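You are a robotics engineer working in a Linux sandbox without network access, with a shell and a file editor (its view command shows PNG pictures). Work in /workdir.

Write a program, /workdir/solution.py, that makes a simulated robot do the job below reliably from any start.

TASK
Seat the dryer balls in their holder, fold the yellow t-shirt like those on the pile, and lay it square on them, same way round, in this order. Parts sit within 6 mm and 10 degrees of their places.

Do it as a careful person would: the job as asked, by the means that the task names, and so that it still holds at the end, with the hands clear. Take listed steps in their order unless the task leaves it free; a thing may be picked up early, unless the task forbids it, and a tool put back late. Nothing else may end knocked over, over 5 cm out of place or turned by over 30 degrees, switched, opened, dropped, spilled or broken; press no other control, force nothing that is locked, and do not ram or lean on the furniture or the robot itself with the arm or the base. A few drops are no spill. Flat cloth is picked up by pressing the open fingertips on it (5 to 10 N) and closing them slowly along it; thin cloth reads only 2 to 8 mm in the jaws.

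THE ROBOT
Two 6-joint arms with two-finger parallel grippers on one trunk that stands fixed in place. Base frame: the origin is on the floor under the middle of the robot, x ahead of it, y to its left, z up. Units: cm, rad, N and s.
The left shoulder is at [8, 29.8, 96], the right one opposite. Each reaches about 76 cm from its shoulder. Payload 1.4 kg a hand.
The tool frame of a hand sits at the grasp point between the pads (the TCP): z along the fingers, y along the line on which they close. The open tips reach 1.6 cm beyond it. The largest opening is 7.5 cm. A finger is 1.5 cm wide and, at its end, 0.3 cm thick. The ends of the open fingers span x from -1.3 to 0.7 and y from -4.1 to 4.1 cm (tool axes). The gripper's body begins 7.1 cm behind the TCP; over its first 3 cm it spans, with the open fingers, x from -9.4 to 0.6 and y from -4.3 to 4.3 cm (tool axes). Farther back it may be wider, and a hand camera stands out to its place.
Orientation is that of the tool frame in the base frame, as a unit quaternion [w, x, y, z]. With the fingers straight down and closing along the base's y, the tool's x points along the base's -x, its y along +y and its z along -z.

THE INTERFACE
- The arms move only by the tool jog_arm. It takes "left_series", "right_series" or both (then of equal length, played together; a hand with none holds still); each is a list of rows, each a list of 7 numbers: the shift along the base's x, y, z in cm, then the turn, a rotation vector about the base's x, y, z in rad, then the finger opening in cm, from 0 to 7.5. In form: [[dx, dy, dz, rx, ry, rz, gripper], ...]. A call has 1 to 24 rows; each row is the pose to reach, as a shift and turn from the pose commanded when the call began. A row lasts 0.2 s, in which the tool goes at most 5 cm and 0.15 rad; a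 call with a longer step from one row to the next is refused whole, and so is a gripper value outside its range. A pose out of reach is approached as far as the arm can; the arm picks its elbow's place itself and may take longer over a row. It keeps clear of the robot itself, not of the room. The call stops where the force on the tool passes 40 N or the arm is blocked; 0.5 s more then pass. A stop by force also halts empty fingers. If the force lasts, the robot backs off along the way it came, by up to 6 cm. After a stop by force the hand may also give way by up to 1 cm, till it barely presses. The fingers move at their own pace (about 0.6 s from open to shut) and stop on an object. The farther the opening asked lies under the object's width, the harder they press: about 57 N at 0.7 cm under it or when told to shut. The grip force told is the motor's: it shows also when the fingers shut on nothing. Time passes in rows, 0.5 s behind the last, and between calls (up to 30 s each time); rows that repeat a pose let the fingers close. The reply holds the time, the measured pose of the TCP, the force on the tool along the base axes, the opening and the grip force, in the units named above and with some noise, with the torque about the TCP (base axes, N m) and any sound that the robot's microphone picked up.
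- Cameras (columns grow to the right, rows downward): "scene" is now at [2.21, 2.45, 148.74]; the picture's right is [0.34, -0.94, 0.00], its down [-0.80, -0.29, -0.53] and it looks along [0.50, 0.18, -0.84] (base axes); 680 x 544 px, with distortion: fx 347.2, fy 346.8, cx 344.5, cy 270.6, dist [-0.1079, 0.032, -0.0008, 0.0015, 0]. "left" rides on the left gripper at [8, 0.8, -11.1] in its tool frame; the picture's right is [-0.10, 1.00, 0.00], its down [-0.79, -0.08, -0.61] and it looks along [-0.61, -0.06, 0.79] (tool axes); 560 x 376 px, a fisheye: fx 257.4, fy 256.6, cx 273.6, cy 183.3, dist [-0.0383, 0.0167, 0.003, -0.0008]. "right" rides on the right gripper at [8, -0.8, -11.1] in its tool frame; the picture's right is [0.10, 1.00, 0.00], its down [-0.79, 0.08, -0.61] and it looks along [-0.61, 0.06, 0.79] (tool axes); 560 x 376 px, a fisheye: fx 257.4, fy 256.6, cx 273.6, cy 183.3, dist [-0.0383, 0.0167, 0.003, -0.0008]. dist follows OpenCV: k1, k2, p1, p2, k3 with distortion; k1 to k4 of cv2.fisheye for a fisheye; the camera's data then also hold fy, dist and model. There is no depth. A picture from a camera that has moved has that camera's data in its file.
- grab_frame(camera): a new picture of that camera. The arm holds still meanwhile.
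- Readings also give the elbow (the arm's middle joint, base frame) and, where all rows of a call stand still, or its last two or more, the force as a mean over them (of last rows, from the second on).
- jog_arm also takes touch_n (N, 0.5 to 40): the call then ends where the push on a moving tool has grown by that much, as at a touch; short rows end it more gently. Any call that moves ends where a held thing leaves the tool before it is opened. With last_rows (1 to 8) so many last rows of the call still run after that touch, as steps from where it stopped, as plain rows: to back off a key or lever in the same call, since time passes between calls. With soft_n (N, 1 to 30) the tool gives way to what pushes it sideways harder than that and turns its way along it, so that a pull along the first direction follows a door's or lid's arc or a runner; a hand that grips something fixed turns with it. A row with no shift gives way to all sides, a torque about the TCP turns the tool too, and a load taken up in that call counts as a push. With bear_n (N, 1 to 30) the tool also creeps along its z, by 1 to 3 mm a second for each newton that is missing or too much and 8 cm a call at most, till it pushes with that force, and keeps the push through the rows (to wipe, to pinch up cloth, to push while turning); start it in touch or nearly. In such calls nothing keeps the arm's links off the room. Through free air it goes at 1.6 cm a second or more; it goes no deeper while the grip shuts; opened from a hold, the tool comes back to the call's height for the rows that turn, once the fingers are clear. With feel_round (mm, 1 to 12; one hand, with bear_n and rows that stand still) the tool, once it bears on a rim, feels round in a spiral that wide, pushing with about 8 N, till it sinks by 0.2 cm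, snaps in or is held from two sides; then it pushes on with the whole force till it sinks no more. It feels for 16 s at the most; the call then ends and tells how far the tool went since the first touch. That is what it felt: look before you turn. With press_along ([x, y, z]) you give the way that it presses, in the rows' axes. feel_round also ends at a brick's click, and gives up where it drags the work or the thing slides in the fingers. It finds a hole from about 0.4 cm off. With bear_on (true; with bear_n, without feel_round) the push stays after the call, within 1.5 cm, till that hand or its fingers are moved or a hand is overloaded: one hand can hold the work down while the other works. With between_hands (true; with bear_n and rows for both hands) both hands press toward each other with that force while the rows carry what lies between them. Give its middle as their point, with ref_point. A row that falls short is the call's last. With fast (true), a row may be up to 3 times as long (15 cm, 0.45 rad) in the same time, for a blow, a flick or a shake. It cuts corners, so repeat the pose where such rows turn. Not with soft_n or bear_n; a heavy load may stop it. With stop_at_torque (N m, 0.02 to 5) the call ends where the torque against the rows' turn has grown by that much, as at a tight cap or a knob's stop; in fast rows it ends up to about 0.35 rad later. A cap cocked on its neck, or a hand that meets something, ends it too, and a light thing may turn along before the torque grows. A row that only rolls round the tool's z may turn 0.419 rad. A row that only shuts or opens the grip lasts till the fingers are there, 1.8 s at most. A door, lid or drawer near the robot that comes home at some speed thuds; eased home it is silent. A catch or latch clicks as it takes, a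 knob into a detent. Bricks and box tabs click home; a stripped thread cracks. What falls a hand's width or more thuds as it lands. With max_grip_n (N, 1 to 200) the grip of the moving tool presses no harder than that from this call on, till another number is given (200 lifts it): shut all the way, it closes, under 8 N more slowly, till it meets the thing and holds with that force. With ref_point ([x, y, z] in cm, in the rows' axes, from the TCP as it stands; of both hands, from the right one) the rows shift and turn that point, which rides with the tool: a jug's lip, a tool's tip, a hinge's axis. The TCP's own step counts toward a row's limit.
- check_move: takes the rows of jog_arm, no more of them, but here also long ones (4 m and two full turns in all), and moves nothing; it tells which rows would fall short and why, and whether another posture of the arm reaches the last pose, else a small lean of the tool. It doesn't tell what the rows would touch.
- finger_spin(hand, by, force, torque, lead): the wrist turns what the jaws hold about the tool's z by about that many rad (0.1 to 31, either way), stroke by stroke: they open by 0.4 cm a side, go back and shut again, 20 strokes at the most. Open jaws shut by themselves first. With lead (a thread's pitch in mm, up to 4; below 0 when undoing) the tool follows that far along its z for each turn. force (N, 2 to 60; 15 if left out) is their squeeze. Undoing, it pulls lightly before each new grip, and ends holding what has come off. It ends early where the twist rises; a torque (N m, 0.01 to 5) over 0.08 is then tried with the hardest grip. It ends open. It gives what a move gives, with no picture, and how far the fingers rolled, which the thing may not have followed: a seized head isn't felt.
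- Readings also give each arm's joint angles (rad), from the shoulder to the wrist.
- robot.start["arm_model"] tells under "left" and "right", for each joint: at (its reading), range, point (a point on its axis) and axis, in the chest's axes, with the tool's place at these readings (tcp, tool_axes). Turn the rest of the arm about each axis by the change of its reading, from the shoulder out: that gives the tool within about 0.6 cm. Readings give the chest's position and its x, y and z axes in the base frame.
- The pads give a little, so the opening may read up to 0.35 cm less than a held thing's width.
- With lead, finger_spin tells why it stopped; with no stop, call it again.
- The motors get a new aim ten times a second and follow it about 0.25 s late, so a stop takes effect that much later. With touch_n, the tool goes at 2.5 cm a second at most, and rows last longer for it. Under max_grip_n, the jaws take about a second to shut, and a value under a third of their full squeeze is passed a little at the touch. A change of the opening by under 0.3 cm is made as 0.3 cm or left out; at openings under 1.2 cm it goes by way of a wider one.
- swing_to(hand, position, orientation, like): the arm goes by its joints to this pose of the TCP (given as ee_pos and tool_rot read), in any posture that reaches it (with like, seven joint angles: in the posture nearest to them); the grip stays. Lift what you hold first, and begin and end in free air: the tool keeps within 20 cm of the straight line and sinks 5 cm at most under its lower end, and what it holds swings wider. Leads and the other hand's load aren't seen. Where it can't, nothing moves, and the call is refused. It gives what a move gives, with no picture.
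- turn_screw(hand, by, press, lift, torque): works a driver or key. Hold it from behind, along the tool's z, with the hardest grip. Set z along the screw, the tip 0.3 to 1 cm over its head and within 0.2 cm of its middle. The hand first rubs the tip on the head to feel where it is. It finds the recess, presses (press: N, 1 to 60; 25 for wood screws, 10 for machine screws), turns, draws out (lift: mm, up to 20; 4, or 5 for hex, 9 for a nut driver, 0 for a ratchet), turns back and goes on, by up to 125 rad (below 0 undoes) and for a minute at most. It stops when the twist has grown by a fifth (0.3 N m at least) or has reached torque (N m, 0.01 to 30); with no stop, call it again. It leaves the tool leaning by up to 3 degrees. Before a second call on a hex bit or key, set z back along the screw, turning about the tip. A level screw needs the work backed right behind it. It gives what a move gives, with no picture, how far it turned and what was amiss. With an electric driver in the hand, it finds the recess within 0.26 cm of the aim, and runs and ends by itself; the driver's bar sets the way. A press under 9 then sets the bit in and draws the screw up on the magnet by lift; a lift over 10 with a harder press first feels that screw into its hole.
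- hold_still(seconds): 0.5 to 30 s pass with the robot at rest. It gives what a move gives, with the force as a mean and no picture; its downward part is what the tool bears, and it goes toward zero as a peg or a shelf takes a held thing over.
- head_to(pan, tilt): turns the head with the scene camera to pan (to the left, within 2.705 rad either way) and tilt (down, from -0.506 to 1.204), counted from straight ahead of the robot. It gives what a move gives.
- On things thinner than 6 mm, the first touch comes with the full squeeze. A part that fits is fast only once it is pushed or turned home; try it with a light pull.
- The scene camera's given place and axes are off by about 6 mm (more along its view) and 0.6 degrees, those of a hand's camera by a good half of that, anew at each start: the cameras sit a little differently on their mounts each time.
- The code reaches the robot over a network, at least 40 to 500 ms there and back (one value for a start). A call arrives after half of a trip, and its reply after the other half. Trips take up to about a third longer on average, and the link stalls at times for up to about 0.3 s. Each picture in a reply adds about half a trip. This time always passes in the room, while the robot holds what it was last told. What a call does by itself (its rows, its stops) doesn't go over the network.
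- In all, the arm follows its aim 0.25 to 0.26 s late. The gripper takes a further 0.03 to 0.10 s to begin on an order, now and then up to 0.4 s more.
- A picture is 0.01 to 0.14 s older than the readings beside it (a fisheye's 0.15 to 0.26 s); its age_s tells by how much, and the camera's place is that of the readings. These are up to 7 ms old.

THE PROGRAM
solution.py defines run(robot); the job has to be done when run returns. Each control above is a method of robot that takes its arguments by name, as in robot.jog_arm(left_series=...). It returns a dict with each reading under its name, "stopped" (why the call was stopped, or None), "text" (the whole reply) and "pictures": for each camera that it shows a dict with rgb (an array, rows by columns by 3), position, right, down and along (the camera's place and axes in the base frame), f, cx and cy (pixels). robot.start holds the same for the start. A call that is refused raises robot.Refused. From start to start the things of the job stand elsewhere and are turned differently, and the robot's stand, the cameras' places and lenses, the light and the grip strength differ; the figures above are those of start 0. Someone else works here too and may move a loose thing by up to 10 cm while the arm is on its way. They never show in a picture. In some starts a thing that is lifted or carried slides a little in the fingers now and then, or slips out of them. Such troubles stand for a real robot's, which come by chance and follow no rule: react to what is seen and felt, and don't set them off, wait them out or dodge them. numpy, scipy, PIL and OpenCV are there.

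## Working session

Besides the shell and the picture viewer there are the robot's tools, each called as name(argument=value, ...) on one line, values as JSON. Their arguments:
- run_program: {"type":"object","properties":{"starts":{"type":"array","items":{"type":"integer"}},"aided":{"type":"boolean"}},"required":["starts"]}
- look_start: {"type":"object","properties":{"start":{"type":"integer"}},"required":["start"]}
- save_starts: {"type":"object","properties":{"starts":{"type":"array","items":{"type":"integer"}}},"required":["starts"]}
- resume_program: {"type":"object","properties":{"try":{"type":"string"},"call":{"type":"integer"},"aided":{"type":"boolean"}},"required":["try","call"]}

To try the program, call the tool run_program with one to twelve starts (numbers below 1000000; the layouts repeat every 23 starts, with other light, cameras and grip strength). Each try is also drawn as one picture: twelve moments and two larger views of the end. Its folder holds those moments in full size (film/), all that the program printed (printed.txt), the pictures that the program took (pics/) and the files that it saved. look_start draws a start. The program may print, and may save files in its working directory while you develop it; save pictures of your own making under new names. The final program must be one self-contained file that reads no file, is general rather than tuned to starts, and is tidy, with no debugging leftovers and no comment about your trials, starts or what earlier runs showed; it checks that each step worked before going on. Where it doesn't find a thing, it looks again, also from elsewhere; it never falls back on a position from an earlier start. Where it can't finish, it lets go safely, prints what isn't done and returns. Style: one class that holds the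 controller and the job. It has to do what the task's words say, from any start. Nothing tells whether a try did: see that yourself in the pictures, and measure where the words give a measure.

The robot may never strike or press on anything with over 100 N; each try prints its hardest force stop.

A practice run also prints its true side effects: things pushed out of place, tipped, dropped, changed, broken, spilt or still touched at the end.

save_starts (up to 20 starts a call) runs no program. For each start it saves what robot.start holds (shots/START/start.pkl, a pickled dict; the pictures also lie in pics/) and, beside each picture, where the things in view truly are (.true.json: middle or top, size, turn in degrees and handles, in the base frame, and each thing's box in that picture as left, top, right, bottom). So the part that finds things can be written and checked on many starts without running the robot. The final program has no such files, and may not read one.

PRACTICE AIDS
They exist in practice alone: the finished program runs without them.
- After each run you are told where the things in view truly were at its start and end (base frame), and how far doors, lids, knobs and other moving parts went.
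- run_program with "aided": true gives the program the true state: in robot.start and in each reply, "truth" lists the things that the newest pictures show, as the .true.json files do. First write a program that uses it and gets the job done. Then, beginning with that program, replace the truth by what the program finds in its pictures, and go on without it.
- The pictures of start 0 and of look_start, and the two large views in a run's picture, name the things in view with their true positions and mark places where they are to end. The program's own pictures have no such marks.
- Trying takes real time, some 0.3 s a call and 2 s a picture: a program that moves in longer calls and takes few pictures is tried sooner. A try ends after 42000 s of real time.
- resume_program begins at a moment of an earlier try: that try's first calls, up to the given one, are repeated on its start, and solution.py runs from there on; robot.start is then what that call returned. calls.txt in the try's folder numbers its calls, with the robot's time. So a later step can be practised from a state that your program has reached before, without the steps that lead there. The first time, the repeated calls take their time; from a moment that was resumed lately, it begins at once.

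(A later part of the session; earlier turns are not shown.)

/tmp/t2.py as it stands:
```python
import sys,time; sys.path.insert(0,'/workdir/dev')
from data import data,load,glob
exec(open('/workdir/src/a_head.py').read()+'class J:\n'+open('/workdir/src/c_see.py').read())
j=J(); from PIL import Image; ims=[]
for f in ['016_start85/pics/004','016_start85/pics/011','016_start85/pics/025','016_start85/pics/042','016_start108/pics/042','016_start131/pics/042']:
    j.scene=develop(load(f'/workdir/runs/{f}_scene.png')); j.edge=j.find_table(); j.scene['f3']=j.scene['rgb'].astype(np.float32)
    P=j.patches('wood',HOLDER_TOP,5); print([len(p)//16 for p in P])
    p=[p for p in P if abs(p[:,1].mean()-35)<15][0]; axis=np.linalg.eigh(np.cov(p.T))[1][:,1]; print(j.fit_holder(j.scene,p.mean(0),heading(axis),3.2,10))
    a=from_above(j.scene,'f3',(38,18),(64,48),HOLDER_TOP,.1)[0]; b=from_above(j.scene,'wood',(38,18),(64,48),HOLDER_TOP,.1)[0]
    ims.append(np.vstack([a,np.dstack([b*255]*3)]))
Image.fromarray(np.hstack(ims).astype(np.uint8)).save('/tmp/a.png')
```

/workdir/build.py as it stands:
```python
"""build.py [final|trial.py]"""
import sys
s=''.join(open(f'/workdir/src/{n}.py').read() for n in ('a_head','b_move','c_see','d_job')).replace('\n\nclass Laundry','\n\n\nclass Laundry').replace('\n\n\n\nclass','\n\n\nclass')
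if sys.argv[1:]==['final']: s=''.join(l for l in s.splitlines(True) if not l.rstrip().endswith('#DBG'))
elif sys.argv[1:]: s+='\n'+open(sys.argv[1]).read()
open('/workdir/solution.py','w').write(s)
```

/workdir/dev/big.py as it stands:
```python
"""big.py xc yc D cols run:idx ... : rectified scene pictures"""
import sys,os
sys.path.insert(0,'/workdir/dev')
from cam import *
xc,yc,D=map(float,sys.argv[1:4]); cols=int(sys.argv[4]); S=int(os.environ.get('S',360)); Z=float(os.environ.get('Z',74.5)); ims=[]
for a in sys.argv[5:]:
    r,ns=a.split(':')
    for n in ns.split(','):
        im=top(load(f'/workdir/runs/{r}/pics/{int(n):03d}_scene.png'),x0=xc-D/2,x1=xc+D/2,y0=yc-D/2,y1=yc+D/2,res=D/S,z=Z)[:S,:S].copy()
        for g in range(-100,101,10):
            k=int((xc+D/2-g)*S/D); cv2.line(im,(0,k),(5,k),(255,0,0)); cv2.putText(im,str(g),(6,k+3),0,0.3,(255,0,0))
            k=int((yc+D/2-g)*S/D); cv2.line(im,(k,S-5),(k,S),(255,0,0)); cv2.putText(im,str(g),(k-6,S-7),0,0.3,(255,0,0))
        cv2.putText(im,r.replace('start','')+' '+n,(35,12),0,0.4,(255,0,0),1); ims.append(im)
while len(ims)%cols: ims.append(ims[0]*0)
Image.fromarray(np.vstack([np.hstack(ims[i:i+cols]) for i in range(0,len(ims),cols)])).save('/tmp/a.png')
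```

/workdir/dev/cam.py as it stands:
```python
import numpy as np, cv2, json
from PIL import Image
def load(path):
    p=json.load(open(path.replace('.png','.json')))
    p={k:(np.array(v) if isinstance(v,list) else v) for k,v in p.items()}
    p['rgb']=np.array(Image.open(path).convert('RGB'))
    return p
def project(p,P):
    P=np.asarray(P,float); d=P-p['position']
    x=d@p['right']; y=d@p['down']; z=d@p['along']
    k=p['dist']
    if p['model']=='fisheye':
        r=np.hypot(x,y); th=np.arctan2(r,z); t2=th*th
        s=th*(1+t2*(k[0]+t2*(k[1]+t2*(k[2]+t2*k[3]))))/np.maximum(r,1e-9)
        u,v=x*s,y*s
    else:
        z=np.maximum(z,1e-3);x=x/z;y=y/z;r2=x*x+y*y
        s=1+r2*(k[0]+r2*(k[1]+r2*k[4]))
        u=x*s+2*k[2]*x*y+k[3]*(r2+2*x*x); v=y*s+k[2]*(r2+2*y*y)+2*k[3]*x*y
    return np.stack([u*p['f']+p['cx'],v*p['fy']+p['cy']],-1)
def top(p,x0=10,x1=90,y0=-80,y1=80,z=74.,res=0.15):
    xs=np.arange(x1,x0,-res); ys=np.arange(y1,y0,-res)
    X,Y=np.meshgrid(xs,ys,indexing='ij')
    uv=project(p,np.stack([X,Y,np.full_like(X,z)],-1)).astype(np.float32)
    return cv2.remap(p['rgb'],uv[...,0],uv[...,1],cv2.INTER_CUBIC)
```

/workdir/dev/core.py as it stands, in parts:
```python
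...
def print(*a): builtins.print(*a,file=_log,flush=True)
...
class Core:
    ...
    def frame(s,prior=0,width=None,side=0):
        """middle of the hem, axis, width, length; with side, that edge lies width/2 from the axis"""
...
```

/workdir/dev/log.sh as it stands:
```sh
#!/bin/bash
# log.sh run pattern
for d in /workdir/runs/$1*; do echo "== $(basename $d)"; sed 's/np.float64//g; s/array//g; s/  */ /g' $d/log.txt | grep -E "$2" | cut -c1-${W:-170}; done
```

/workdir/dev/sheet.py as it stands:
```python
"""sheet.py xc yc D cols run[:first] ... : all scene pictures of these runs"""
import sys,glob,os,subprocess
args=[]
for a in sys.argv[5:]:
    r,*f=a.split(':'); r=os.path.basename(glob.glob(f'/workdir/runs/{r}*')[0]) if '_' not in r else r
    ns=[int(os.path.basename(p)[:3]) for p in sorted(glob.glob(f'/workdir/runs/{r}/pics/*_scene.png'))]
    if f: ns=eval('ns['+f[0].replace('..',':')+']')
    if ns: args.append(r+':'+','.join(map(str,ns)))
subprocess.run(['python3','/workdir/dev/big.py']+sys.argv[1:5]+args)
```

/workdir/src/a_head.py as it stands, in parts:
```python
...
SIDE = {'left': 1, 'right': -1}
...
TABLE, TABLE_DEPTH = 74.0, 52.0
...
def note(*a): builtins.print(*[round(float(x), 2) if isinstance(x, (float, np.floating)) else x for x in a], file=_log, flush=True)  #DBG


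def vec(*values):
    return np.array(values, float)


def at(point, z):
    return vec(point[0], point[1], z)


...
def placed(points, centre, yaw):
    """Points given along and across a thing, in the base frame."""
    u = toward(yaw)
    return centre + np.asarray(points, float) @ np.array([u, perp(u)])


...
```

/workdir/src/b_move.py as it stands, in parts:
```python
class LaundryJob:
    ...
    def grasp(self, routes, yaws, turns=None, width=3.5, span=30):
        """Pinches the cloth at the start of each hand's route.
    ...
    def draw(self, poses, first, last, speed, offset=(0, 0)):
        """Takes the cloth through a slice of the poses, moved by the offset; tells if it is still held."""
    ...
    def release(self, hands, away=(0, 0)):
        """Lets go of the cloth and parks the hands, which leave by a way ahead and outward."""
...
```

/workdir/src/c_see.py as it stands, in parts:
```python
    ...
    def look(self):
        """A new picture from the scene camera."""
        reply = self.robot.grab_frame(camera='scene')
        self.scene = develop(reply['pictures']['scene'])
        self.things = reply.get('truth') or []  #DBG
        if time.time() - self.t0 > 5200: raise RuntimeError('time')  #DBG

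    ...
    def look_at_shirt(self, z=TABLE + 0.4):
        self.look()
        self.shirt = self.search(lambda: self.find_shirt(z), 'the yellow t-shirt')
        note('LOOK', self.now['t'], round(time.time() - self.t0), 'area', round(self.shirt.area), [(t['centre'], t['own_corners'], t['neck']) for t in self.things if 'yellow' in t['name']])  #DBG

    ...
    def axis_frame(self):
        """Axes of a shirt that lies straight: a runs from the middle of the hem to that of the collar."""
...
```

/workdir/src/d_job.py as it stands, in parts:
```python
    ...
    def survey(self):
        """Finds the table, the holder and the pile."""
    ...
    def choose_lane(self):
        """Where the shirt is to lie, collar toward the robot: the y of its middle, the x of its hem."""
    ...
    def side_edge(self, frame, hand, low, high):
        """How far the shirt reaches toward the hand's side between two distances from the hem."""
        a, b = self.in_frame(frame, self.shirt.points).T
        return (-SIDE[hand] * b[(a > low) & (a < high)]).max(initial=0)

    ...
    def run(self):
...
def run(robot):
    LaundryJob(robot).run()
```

View /tmp/a.png

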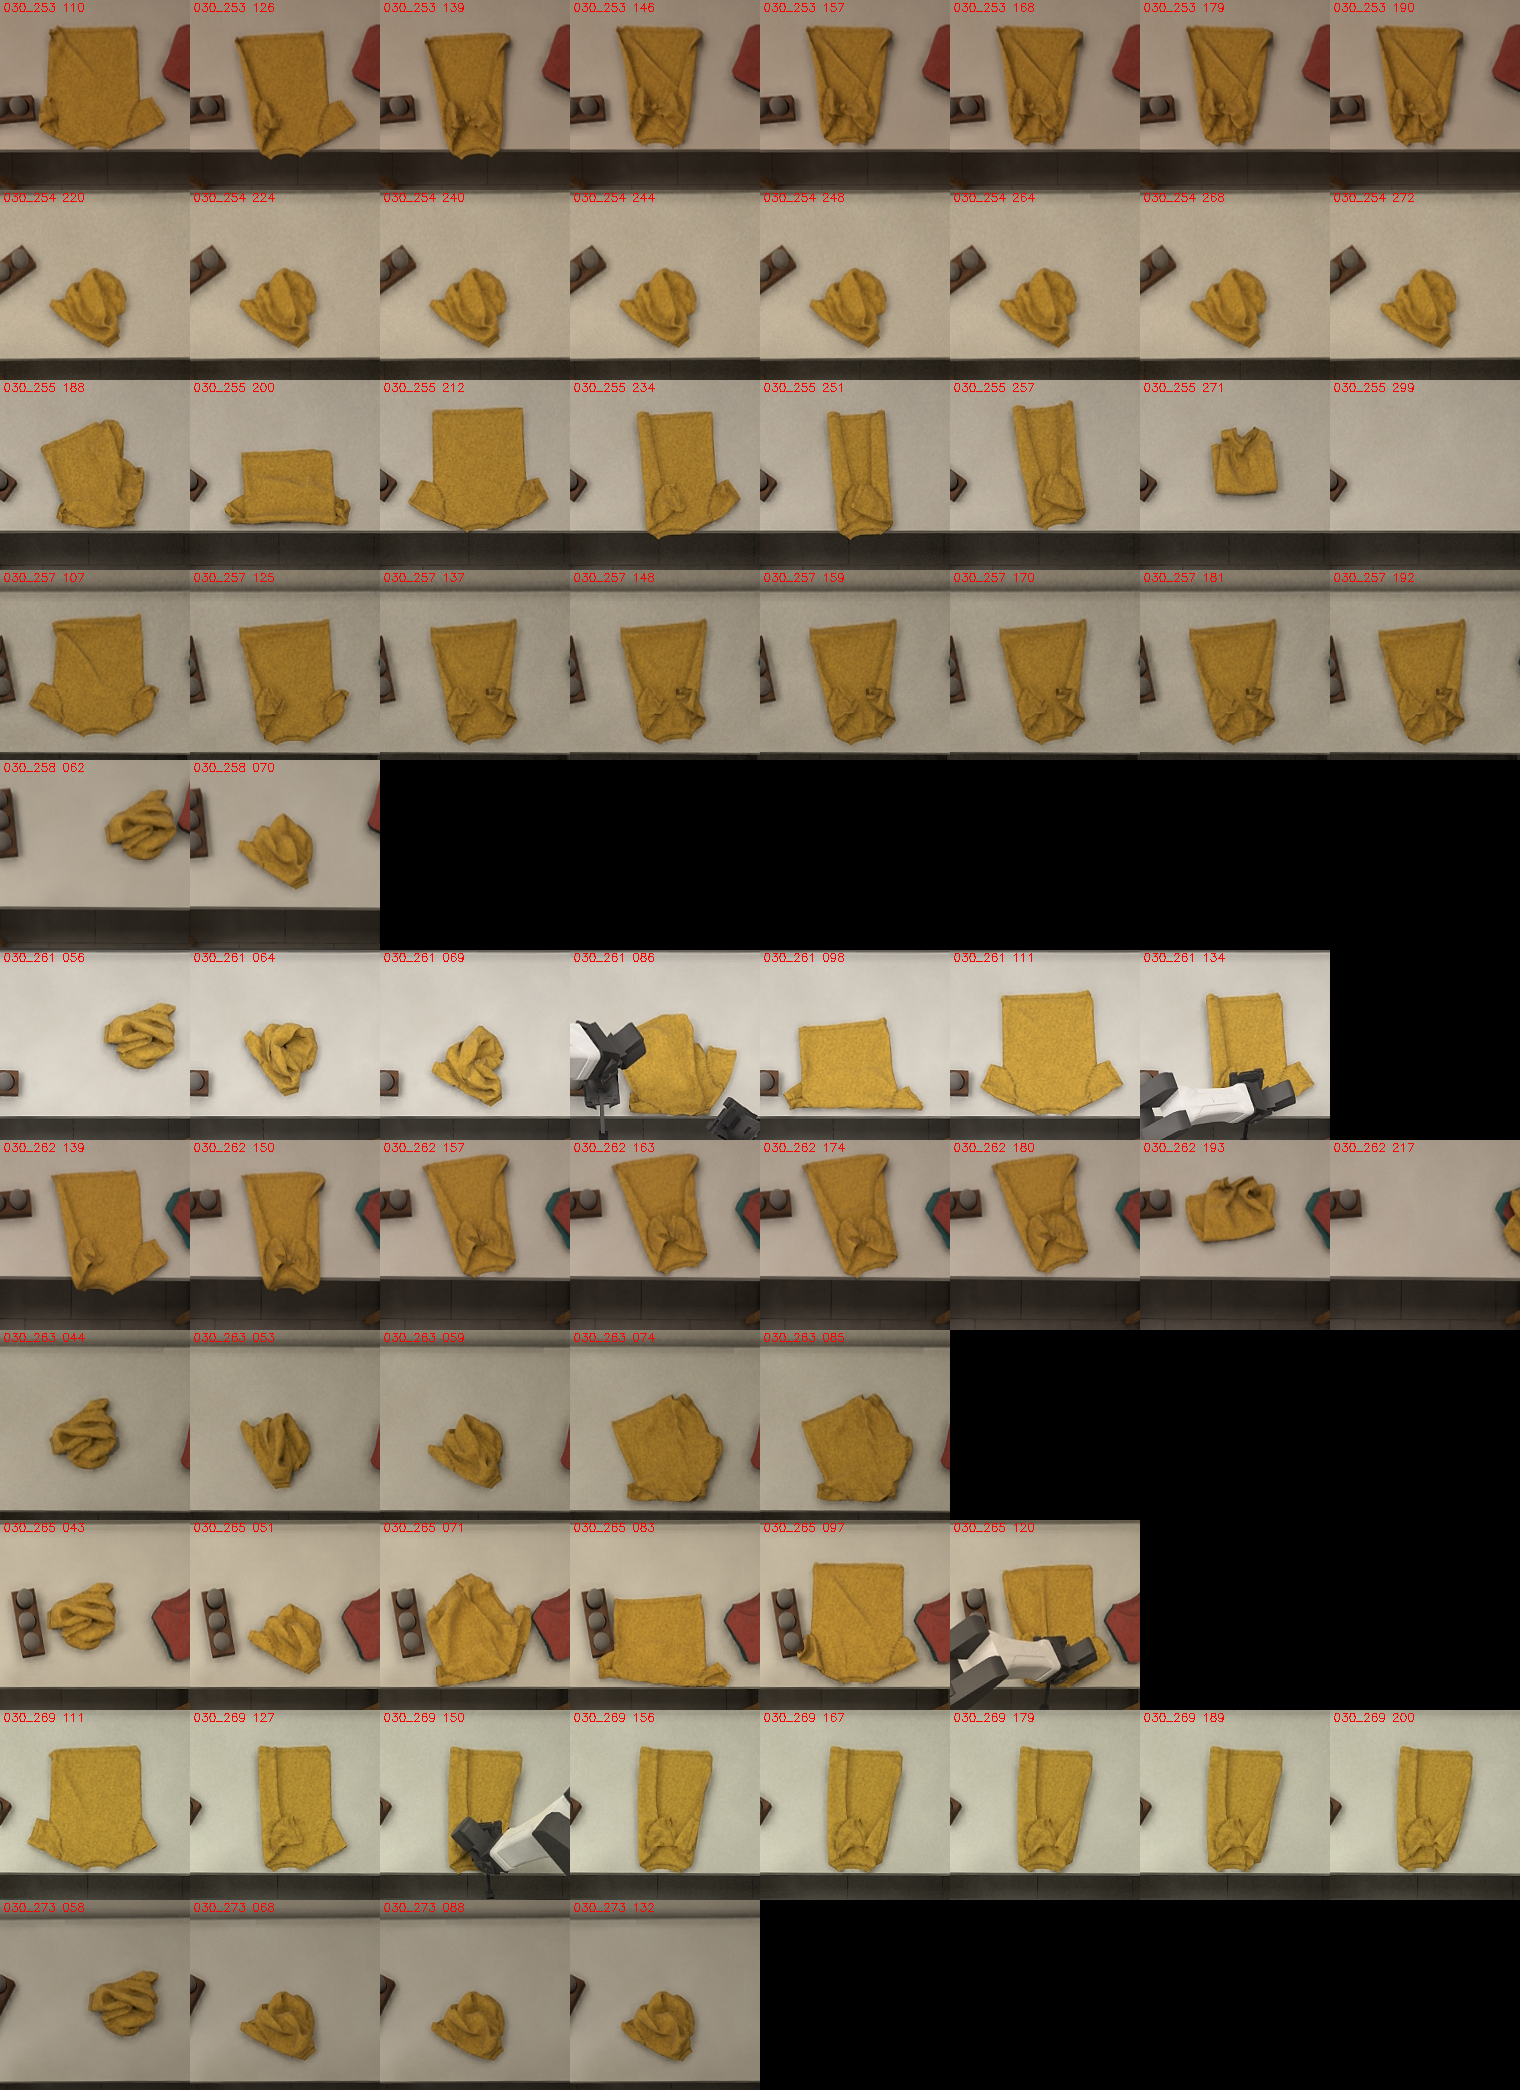

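```bash
cd /workdir; python3 - <<'E'
import sys,glob,os
sys.path.insert(0,'dev')
from cam import *
def tile(run,n,xc,yc,D=50,S=260,z=75):
    im=top(load(f'runs/{run}/pics/{n:03d}_scene.png'),x0=xc-D/2,x1=xc+D/2,y0=yc-D/2,y1=yc+D/2,res=D/S,z=z)[:S,:S].copy()
    cv2.putText(im,f'{run[-3:]} {n}',(3,12),0,0.45,(255,0,0),1); return im
rows=[]
for s,lane,k in ((280,-15,112),(282,-4,115),(292,-4,113),(295,0,118),(297,-5,138),(289,-4,112)):
    r=f'033_start{s}'
    ns=[int(p[-13:-10]) for p in sorted(glob.glob(f'runs/{r}/pics/*_scene.png'))]
    i=ns.index(k)
    rows.append(np.hstack([tile(r,n,51 if n!=ns[i-3] else 42,lane) for n in ns[i-3:i+2]]))
Image.fromarray(np.vstack(rows)).save('/tmp/a.png')
ims=[]
for s,a,b in ((282,141,175),(292,147,185)):
    ps=[p for p in sorted(glob.glob(f'runs/033_start{s}/pics/*_left.png')+glob.glob(f'runs/033_start{s}/pics/*_right.png')) if a<int(os.path.basename(p)[:3])<b][:4]
    print(ps)
    ims.append(np.hstack([cv2.resize(np.array(Image.open(p).convert('RGB'))[60:260,170:390],None,fx=1.7,fy=1.7) for p in ps]))
Image.fromarray(np.vstack(ims)).save('/tmp/b.png')
E
sed 's/np.float64//g; s/array//g; s/  */ /g' runs/033_start292/log.txt | sed -n '/^HALF/,$p' | cut -c1-200 | head -24; W=150 dev/log.sh '030_start25[357]' 'SLEEVE|line|moved'
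```

```text
['runs/033_start282/pics/145_left.png', 'runs/033_start282/pics/153_left.png', 'runs/033_start282/pics/162_left.png', 'runs/033_start282/pics/169_right.png']
['runs/033_start292/pics/151_left.png', 'runs/033_start292/pics/159_left.png', 'runs/033_start292/pics/168_left.png', 'runs/033_start292/pics/176_left.png']
HALF 37.95 pull 12.17 {'left': ([32.4, -6.1]), 'right': ([35.5, 6.1])}
 stance [(-94, 0, 29)] gap 99 cost 0.0
 shift left [-1.6 -0.3] + [-0.2 0.5] n 143 cost 0.23
 touch left [37.8 3.9 74.5] target [37.6 4. 73.4] goal [37.4 4.5] [-2.5, 1.4, 5.2]
 closed left 233.9 [38.2 4.2 74.4] [-1.6, 1.4, 5.3] 0.0
 stance [(-94, 0, 29)] gap 99 cost 0.0
 shift left [-1.7 -0. ] + [-0.2 0.2] n 117 cost 0.21
 touch left [37.6 4.2 74.4] target [37.5 4.3 73.4] goal [37.3 4.5] [-1.4, 0.2, 6.7]
 closed left 249.6 [38. 4.4 74.3] [-1.6, 0.6, 5.6] 0.0
LOOK 256.1 4360 area 571 []
 packet [52.3 -3.6] -2.0 L 38.02 W 18.48 fill 0.81
 axis [70.8 -4.2] 175.21 L 37.5 [(2, 6.0, 6.3), (8, 8.3, 8.8), (14, 8.5, 9.9), (20, 7.4, 9.5), (26, 6.5, 8.8), (31, 5.9, 8.4)]
HALF 37.5 pull 11.76 {'left': ([32.4, -6.1]), 'right': ([35.6, 6.1])}
 stance [(-95, 0, 31)] gap 99 cost 0.0
 shift left [-1.8 0.1] + [-1.3 -0.2] n 92 cost 0.13
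 touch left [37.2 4.7 74.3] target [37.2 4.7 73.4] goal [35.9 4.5] [-2.3, 0.8, 3.6]
 closed left 266.0 [36.7 4.2 74.3] [1.1, 0.4, 5.1] 0.0
 stance [(-95, 0, 29)] gap 99 cost 0.0
 shift left [-2.6 -0. ] + [-1.1 0.2] n 98 cost 0.15
 touch left [36.4 4.6 74.4] target [36.4 4.6 73.4] goal [35.3 4.8] [-1.1, 1.6, 5.5]
 closed left 282.4 [35.5 4.8 74.2] [-0.2, -0.1, 6.1] 0.0
LOOK 288.9 4691 area 575 []
 packet [52.2 -3.8] 0.0 L 38.4 W 18.4 fill 0.81
 axis [70.8 -4.2] 175.48 L 38.04 [(2, 6.0, 6.3), (8, 8.3, 8.8), (14, 8.6, 9.8), (20, 7.5, 9.2), (26, 6.6, 8.7), (31, 6.0, 8.4)]
== 030_start253
SLEEVE left 28.04 16.05
 line left 12 [14. 13.4 12.6 12. 11.8 11.5 11.1 1.3 1.5 1.9 2.1 1.9] 8.4
 line left 13 [13.2 13. 12.4 11.8 11.4 11.1 10.9 1.1 1.3 1.5 1.9 2.1] 8.15
 line left -1 [ 0. 13.8 13.4 12.8 12.4 11.7 11.5 11.1 10.7 0.7 1.3 1.7] False
 moved [3. 0.]
SLEEVE right 27.87 22.08
 line right 16 [13.2 13.1 12.5 12. 12. 11.9 11.7 11.7 11.2 0. 0. 0. ] 10.42
 line right 1 [12.2 11.3 10.5 10.6 10.6 10.1 10.1 9.9 9.8 9.6 0. 0. ] False
 moved [ 1.5 -2. ]
== 030_start255
SLEEVE left 28.11 22.05
 line left 18 [13.1 12.6 12.5 12.2 12. 11.7 11.5 11.3 11. 10.9 0. 0. ] 10.03
 line left 21 [11.3 11.4 11.3 10.8 10.7 10.3 10.1 10. 9.8 9.3 9.2 0. ] 8.65
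 line left 23 [11.3 11.2 10.7 10.6 10.1 10. 9.9 9.5 9.2 9.1 9. 8.9] 8.42
 line left 23 [9.3 9.4 9.3 9.2 9.1 8.8 8.8 8.7 8.6 8.7 8.4 8.3] 8.24
 line left 23 [9.3 9.4 9.3 9.2 9.1 8.8 9. 8.7 8.6 8.7 8.4 8.3] 8.24
 line left 23 [9.3 9.4 9.3 9.3 9.1 8.8 9. 8.7 8.6 8.7 8.6 8.3] 8.26
 moved [ 5. -1.7]
SLEEVE right 27.54 20.32
 line right 17 [13.5 13.4 12.5 12. 11.9 12. 11.7 11.2 11.1 0. 0. 0. ] 9.79
 line right 22 [10.5 10.6 10.5 10.4 10.3 10.2 9.9 9.8 9.7 9.7 9.6 9.5] 9.39
 line right 23 [8.9 9. 8.9 8.8 8.9 9. 8.9 8.8 8.7 8.7 8.8 8.7] 8.64
 line right 23 [8. 7.8 7.9 8. 7.9 8. 8.1 8.1 8.1 8.1 8.2 8.5] 8.32
 moved [ 3.1 -2.6]
== 030_start257
SLEEVE left 26.18 20.62
 line left 17 [14. 13.9 12.9 12.3 12.2 12. 11.6 11.3 11.3 0. 0. 0. ] 9.41
 line left 19 [14. 14.1 13.7 12.7 12.4 12. 11.6 11.3 10.9 10.5 0. 0. ] 8.93
 line left 20 [14.4 14.5 14.5 13.5 12.8 12.4 12. 11.7 11.3 10.7 10.6 0. ] 9.23
 line left -1 [ 0.6 14.9 14.9 14.3 13.4 12.8 12.2 12.1 11.5 11.1 11. 0. ] False
 moved [ 4.5 -0.2]
SLEEVE right 22.85 18.09
 line right 3 [12.6 12.5 11.6 5.9 5.2 4.9 3.6 3.5 2.8 2.5 2.3 3.5] False
 moved [0. 0.]
```

View /tmp/a.png

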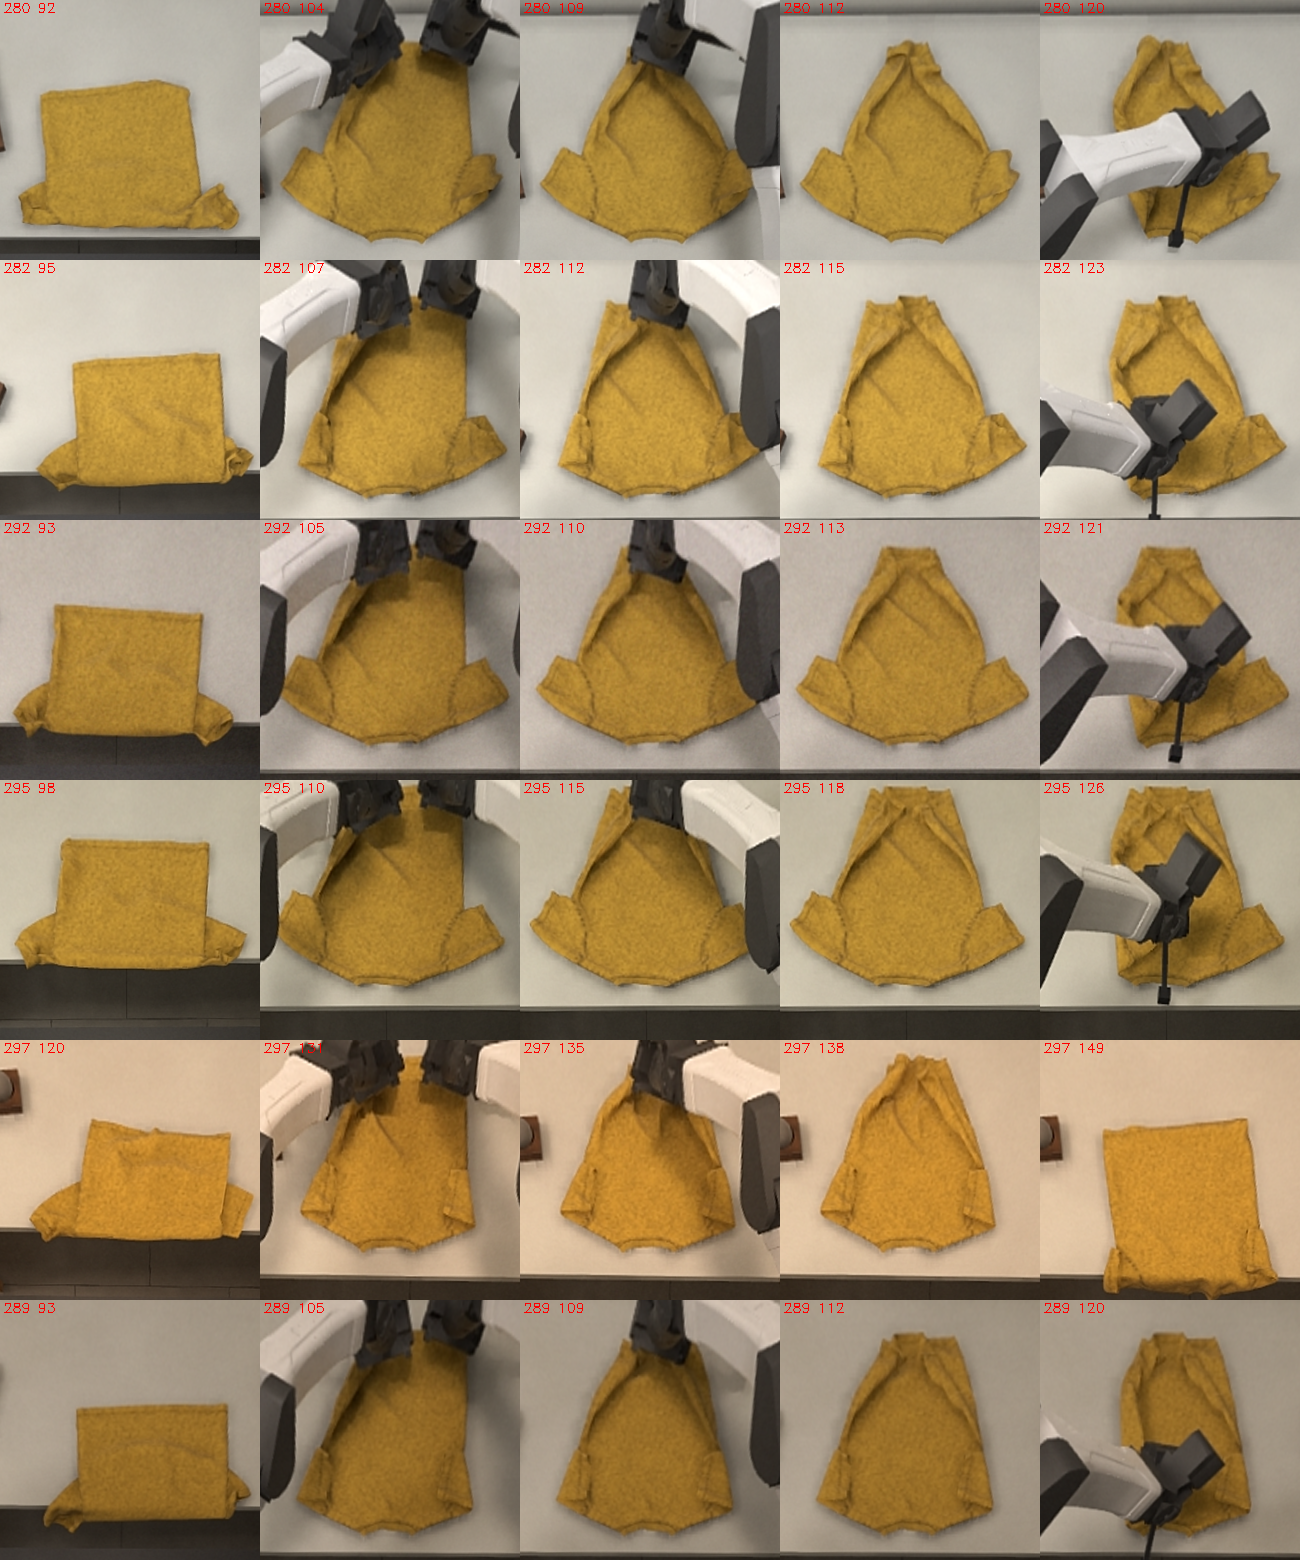

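View /tmp/b.png

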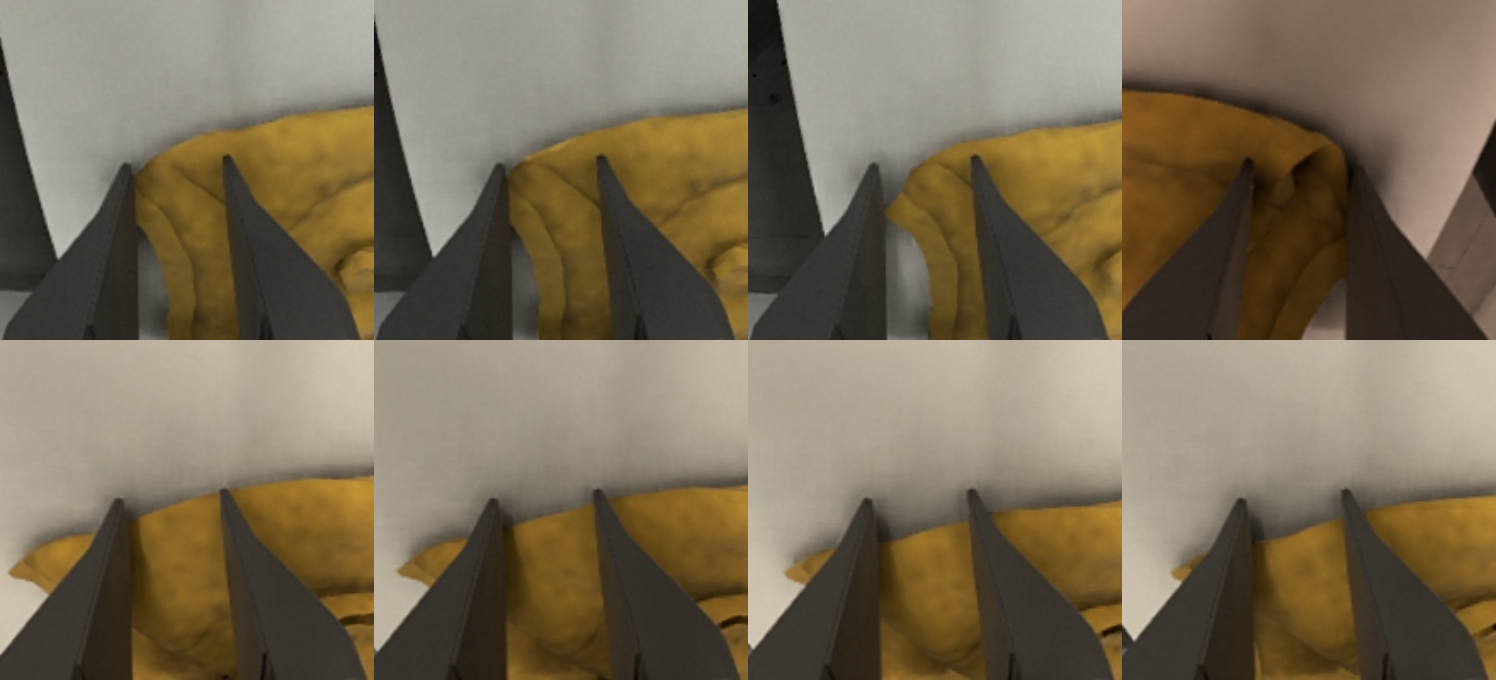

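```bash
cd /workdir; grep -l CARRY runs/0{25,30}_*/log.txt; for d in $(grep -l CARRY runs/0{25,30}_*/log.txt); do echo == $d; sed 's/np.float64//g; s/array//g; s/  */ /g' $d | sed -n '/^CARRY/,$p' | cut -c1-200|head -24; grep SURVEY $d | tail -1; ls $(dirname $d)/pics | grep scene.png | tail -8 | cut -c1-3 | tr '\n' ' '; done; grep -n "def " src_v2/d_job.py | tail -12; sed -n '/the pile$/,/the whole job/p' src_v2/d_job.py
```

```text
264:    def fold_sides(self, frame):
276:    def strip_frame(self):
281:    def shoulder_spots(self, frame):
289:    def push_strip(self, frame, way):
304:    def fold_in_half(self, frame):
335:    def fold_shirt(self):
347:    def drag_onto_pile(self, packet):
383:    def stack_shirt(self):
396:    def let_go(self):
407:    def run(self):
423:def trial(job, steps): return steps  #DBG
424:def run(robot):
    # ------------------------------------------------------------------ the pile

    def drag_onto_pile(self, packet):
        """Lifts the folded shirt by a corner of its fold and draws it onto the pile."""
        pile = self.pile
        spot = self.inside(placed((-packet.length / 2, -packet.width / 2), packet.origin, packet.yaw), 1.1)
        goal = placed(self.in_frame(packet, spot), pile.centre, pile.yaw)
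        back, first, turn = unit(pile.centre - goal), heading(spot - packet.origin), wrap(pile.yaw - packet.yaw)
        points, headings, gone = towing_path(
            spot, first, goal + 11 * back, first + turn,
            lambda p: (distance('right', p) < 73) & (p[:, 0] < self.edge + TABLE_DEPTH - 7))
        points[:, 0] = np.minimum(points[:, 0], self.edge + TABLE_DEPTH - 5)
        route = [at(spot, TABLE), *level(points, TABLE + np.interp(gone, [0, 6, 14], [8, 14, 18]))]
        route += [at(goal + k * back, PILE_TOP + z) for k, z in ((7.5, 10), (4.5, 6), (1.5, 2.8), (1.1, 1.6))]
        turns = [about_z(angle - first) for angle in (first, *headings)] + [about_z(turn)] * 4
        shape = self.shirt_edge(packet)
        note('DRAG', spot, goal, 'turn', turn)  #DBG
        poses = self.grasp({'right': route}, {'right': wrap(first + 90)}, turns, width=4)
        if poses is None:
            return False
        for k in (-7, -6, -5, -4, -2):  #DBG
            self.draw(poses, 0, k, 2.5); self.look(); poses = {'right': poses['right'][k:]}  #DBG
        held, moved = self.draw(poses, 0, -1, 2.5), np.zeros(2)
        for _ in range(4):
            if not held:
                break
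            seen = self.fit_on_pile(shape)
            off, askew = seen.centre - pile.centre, np.radians(wrap(seen.yaw - pile.yaw))
            short, aside = off @ back, 0.8 * PIVOT * askew - 0.5 * off @ perp(back)
            note('  watch', placed(off, 0, -pile.yaw), np.degrees(askew), seen.score, 'short', short, 'aside', aside)  #DBG
            if short < 0.5 and abs(aside) < 0.6:
                break
            moved += np.clip(aside, -2, 2) * perp(back) - np.clip(short, 0, 2.5) * back
            held = self.draw(poses, -2, -1, 1.5, moved)
        held = held and self.draw(poses, -1, None, 1.5, moved)
        self.release(['right'])
        return held

    def stack_shirt(self):
        for _ in range(3):
            self.survey()
            self.shirt = self.search(lambda: self.find_shirt(TABLE + 1.2), 'the folded t-shirt')
            if self.drag_onto_pile(self.packet_frame(0)):
                break
        self.park(*HANDS)
        self.look_at_shirt(PILE_TOP + 1.2)
        packet = self.packet_frame(self.pile.yaw)
        note('RESULT', placed(packet.origin - self.pile.centre, 0, -self.pile.yaw), packet.yaw - self.pile.yaw, packet.length, packet.width)  #DBG

    # ------------------------------------------------------------------ the whole job
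```

```bash
cd /workdir; for d in $(grep -l DRAG runs/0{25,30}_*/log.txt); do echo == $d; sed 's/np.float64//g; s/array//g; s/  */ /g' $d | sed -n '/^DRAG/,$p' | cut -c1-200|head -24; grep SURVEY $d | tail -1; ls $(dirname $d)/pics | grep scene.png | tail -12 | cut -c1-3 | tr '\n' ' '; done; S=200 Z=78 python3 dev/sheet.py 50 -32 70 8 030_start255:-12.. 030_start262:-12..
```

```text
== runs/025_start240/log.txt
DRAG [41.4 0. ] [ 31.5 -33.6] turn -11.5
 stance [(-40, 0, 0)] gap 99 cost 0.0
 shift right [-0.6 -0.3] + [-0.1 0.6] n 231 cost 0.17
 touch right [41.1 0. 74.7] target [40.8 -0.3 73.4] goal [40.7 0.3] [-1.7, -1.3, 5.5]
 closed right 381.4 [41. 0.7 74.8] [-0.5, -0.1, 4.2] 0.25
 watch [1.6 1.9] 4.0 0.62 back [0.8 0.6]
 carried True 392.2 [(([ 31.1, -33.7, 79.6]), 0.23, [1.4, 0.7, -0.6])]
 STOPPED 398.0 stopped in row 5 (right hand): the arm was blocked; the commanded pose is now the measured one [] [([ 13.6, 46.5, 100. ]), ([ 15.9, -44.4, 100.1])]
LOOK 398.0 3313 area 443 []
 packet [ 41.4 -24.6] -10.5 L 20.73 W 24.99 fill 0.86
RESULT [-0.6 0.5] 6.0 20.73 24.99
SURVEY 371.0 2999 edge 22.2 holder [34.4 61.8] 99.88 0.7 pile [ 41.9 -25.2] -16.5 1.09
126 135 145 155 165 175 185 195 207 209 217 222 == runs/025_start246/log.txt
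DRAG [ 42.8 -14.8] [ 38.6 -55.1] turn -25.75
 stance [(-37, 0, 0)] gap 99 cost 0.0
 shift right [-0.7 1.2] + [-0.1 0.2] n 238 cost 0.24
 touch right [ 42.3 -13.6 75. ] target [ 42.1 -13.6 73.4] goal [ 42. -13.4] [-1.4, -1.8, 7.5]
 closed right 284.7 [ 42.4 -13.1 75. ] [0.7, -0.1, 4.1] 0.66
 watch [1.8 2.4] 9.0 0.66 back [0.9 0.5]
 carried True 296.6 [(([ 38. , -55.2, 79.9]), 0.42, [2.3, -0.9, 0.8])]
LOOK 302.3 2768 area 401 []
 packet [ 48.3 -47.4] -14.75 L 20.21 W 23.82 fill 0.83
RESULT [-0.9 2.6] 10.0 20.21 23.82
SURVEY 275.7 2402 edge 27.6 holder [50.9 31.3] 58.41 0.6 pile [ 48.1 -50.2] -24.75 1.07
077 090 103 113 123 134 144 154 166 168 177 182 == runs/030_start255/log.txt
DRAG [ 45. -23.] [ 52.6 -62.8] turn -12.5
 stance [(-40, 0, 27)] gap 99 cost 0.0
 shift right [-0.3 -0.9] + [0.2 0.7] n 201 cost 0.29
 touch right [ 45.1 -23.8 74.4] target [ 44.7 -23.9 73.4] goal [ 44.9 -23.2] [-2.4, -0.6, 6.4]
 closed right 376.2 [ 45.7 -22.7 74.4] [-0.3, 0.0, 6.9] 0.31
 drawn True 383.0 [(([ 77.4, -56.1, 90.9]), 0.26, [-1.5, 0.7, 0.4])]
 drawn True 384.5 [(([ 73.3, -60.8, 90.7]), 0.26, [0.0, 1.3, -1.0])]
 drawn True 386.4 [(([ 66.7, -60.2, 90.8]), 0.26, [-0.6, 0.4, -0.3])]
 drawn True 388.2 [(([ 61.8, -56.7, 91.2]), 0.26, [3.6, -1.5, 1.3])]
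 drawn True 390.3 [(([ 56.1, -59.9, 84.1]), 0.26, [-1.5, 1.6, -0.2])]
 drawn True 391.7 [(([ 54. , -61.8, 80.9]), 0.26, [-3.7, 2.8, 0.6])]
 watch [ 2.6 -1.4] -13.2 0.46 short 0.86 aside -1.91
 drawn True 393.1 [(([ 54.4, -63.8, 81. ]), 0.26, [-2.1, 2.3, -0.2])]
 watch [ 2.9 -2.8] -10.8 0.44 short 0.03 aside -0.68
 drawn True 394.2 [(([ 54.9, -64.4, 81. ]), 0.26, [0.1, -0.3, -0.1])]
 watch [ 3.3 -2.2] -4.8 0.44 short 0.79 aside 0.74
 drawn True 395.5 [(([ 53.6, -64.1, 80.1]), 0.26, [4.0, -3.0, 0.5])]
 watch [ 1.2 -2.2] -4.8 0.5 short -0.69 aside -0.02
 drawn True 396.8 [(([ 53.5, -64.5, 79.7]), 0.26, [3.0, -1.0, 0.2])]
LOOK 401.5 5027 area 360 []
 packet [ 62.6 -56. ] -12.5 L 20.05 W 23.77 fill 0.76
RESULT [ 0.3 -0.7] -5.0 20.05 23.77
SURVEY 367.1 4453 edge 31.4 holder [49.5 24. ] 54.46 0.74 pile [ 62.4 -55.3] -7.5 0.9
270 271 279 281 283 285 287 289 291 293 295 299 == runs/030_start262/log.txt
DRAG [ 51.8 -19.8] [ 55.6 -56.6] turn 29.75
 stance [(-22, 0, 24)] gap 99 cost 0.0
 shift right [ 0.8 -0.9] + [-0.1 0.2] n 237 cost 0.1
 touch right [ 52.9 -20.7 74.5] target [ 52.6 -20.7 73.4] goal [ 52.5 -20.5] [2.6, -0.3, 3.0]
 closed right 329.7 [ 52.9 -20. 74.4] [-0.7, 0.2, 5.5] 0.62
 drawn True 334.0 [(([ 51.9, -38.7, 91.9]), 0.37, [-1.6, 1.2, -1.0])]
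 drawn True 335.4 [(([ 52.6, -41.2, 91.9]), 0.37, [4.4, -2.0, 1.9])]
 drawn True 336.7 [(([ 53.5, -43.7, 91.7]), 0.36, [-2.4, 1.6, -0.1])]
 drawn True 338.1 [(([ 54.8, -46. , 91.9]), 0.36, [3.1, -1.3, 0.8])]
 drawn True 340.2 [(([ 55.6, -52.3, 83.8]), 0.36, [-4.8, 1.8, 0.0])]
 drawn True 341.6 [(([ 56.1, -55.3, 80.9]), 0.36, [-3.1, 2.2, -0.8])]
 watch [-1.1 2.8] 3.6 0.62 short 2.02 aside -0.22
 drawn True 342.9 [(([ 56.5, -57.2, 80.8]), 0.36, [-1.8, 1.5, -0.6])]
 watch [-1.9 0.7] 3.6 0.62 short -0.23 aside -0.12
 drawn True 344.4 [(([ 56.5, -57.6, 79.6]), 0.36, [-3.3, 2.4, 0.4])]
LOOK 349.7 4439 area 440 []
 packet [ 52.6 -42.5] 41.75 L 20.94 W 26.57 fill 0.79
RESULT [-0.5 1.4] 8.0 20.94 26.57
SURVEY 319.9 3842 edge 35.6 holder [58.2 21.3] 93.74 0.63 pile [ 53.8 -43.4] 33.75 0.98
180 189 193 194 201 203 205 207 209 211 213 217 
```

View /tmp/a.png

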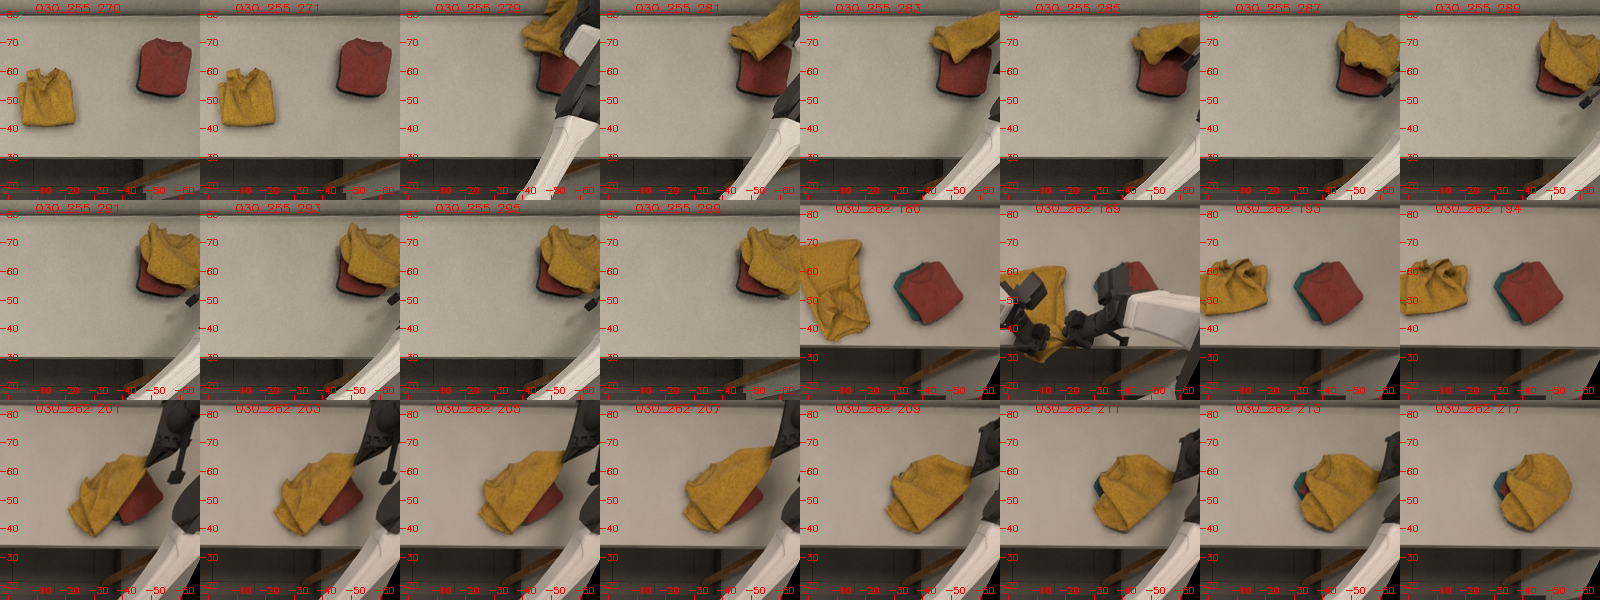

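```bash
cd /workdir; cat dev/t2.py dev/t3.py dev/ed.py; cat dev/layouts.py | head -30; sed -n 50,58p runs/015_start85/calls.txt | cut -c1-100; python3 - <<'E'
import pickle,glob,json
print(glob.glob('shots/*')[:30])
E
```

```text
def trial(job, steps):
    job.shift={'left':vec(0.6,-0.3),'right':vec(1.4,0.7)}
    job.survey()
    return steps[1:]
def trial(job, steps):
    import json
    job.park(*HANDS)
    rng=np.random.default_rng(int(os.getcwd().split('start')[-1])); out=open('probe.jsonl','w'); n=0
    while n<450 and time.time()-job.t0<300:
        lane=rng.uniform(-12,12); x=rng.choice([36,36,rng.uniform(36,62)]); ys=np.arange(19,1.5,-1.0); P={}; rec={}
        for h in HANDS:
            t=vec(x+rng.choice([0,rng.uniform(-4,4)]),lane,rng.choice([74.5,74.5,78]))
            az=azimuth(h,t+(0,8*SIDE[h],0))
            yaw=rng.choice([az+rng.uniform(-100,100),-SIDE[h]*rng.uniform(50,110)])
            rot=within_reach(h,t+(0,3*SIDE[h],0),orient(yaw,rng.choice([0,0,rng.uniform(0,50)])))
            if rot is None or min(posture(h,t+(0,y*SIDE[h],0),rot)[0] for y in (19,10,2))<0.02: break
            P[h]=[(vec(38,32*SIDE[h],92),orient(0,10),3.5)]+[(t+(0,y*SIDE[h],0),rot,3.5) for y in ys]
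            rec[h]=[t.tolist(),rot.as_quat().tolist()]
        if len(P)<2: continue
        rec['t']=job.robot.check_move(**job.series(P))['text']
        out.write(json.dumps(rec)+'\n'); out.flush(); n+=1
    return []
def sub(f,a,b):
    f='/workdir/src/'+f; s=open(f).read(); assert s.count(a)==1,(f,a,s.count(a)); open(f,'w').write(s.replace(a,b))
def between(f,a,b,new):
    f='/workdir/src/'+f; s=open(f).read(); i=s.index(a); j=s.index(b,i+1); open(f,'w').write(s[:i]+new+s[j:])
import sys,glob,json; sys.path.insert(0,'/workdir/dev')
from cam import *
def surveys():
    out={}
    for d in sorted(glob.glob('/workdir/runs/00[469]_start*')):
        s=int(d.split('start')[1])
        try: T=json.load(open(d+'/truth.json'))
        except: continue
        if T and isinstance(T[0],list): T=list({(t['name'],tuple(t['centre'])):t for l in T for t in l}.values())
        out[s%23]=(d,[load(f) for f in sorted(glob.glob(d+'/pics/*_scene.png'))[1:]],T)
    return out
if __name__=='__main__':
    S=surveys(); tiles=[]
    for k in range(23):
        d,ps,T=S[k]
        ims=[top(p,x0=10,x1=95,y0=-95,y1=75,res=.34) for p in ps]
        im=ims[0].copy(); im[:,:130]=ims[1][:,:130]; im[:,310:]=ims[2][:,310:]
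        px=lambda x,y:(int((75-y)/.34),int((95-x)/.34))
        for s in (1,-1):
            for r in (48,65): cv2.circle(im,px(6,30*s),int(r/.34),(0,255,0) if r==48 else (0,0,255),1)
        cv2.putText(im,str(k),(5,20),0,0.7,(255,0,0),2); tiles.append(im[:250,:500])
    tiles.append(tiles[0]*0)
    Image.fromarray(np.vstack([np.hstack(tiles[i:i+4]) for i in range(0,24,4)])).save('/tmp/a.png')
50 117.3 s grab_frame
51 117.6 s grab_frame
52 120.1 s jog_arm
53 125.5 s jog_arm
54 128.5 s jog_arm
55 132.7 s jog_arm
56 132.9 s grab_frame
57 133.2 s check_move
58 136.0 s jog_arm
['shots/3', 'shots/8', 'shots/5', 'shots/17', 'shots/21', 'shots/9', 'shots/2', 'shots/11', 'shots/13', 'shots/6', 'shots/14', 'shots/19', 'shots/7', 'shots/0', 'shots/22', 'shots/20', 'shots/10', 'shots/18', 'shots/15', 'shots/12', 'shots/16', 'shots/4', 'shots/1']
```

```bash
cd /workdir; cp -r src src_v3; cat > dev/t4.py <<'E'
def fold_flap(job, frame, hand, a0, end):
    mirror = vec(1, -SIDE[hand])
    b = job.side_edge(frame, hand, a0 - 1, a0 + 1) - 1.3
    route = [(a0, b, 0), (a0, b - 1.2, 2.4), (a0, b - 4.2, 4.0), (a0, end + 1, 3.2), (a0, end, 2.0)]
    route = [at(placed(p[:2] * mirror, frame.origin, frame.yaw), TABLE + p[2]) for p in np.array(route)]
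    note('FLAP', hand, a0, b, end)
    poses = job.grasp({hand: route}, {hand: frame.yaw - 180}, width=3.0, span=15)
    if poses is None:
        return
    job.draw(poses, 0, None, 2)
    job.look()
    job.release([hand], (0, -1.7))

def trial(job, steps):
    n = int(os.path.basename(os.getcwd())[:3])
    note('WALL', time.strftime('%H:%M:%S'), n)
    job.shift = {'left': vec(0.6, -0.3), 'right': vec(1.4, 0.7)}
    job.survey(); job.choose_lane(); job.look_at_shirt()
    for hand, a0, end in {0: (('left', 12, 4.5), ('right', 17, 4.0)), 1: (('left', 8, 4.5), ('right', 20, 3.5))}[n % 2]:
        fold_flap(job, job.axis_frame(), hand, a0, end)
        job.look_at_shirt()
    job.axis_frame()
    note('WALL', time.strftime('%H:%M:%S'), n)
    return []
E
python3 build.py dev/t4.py
```

```text
(no output)
```

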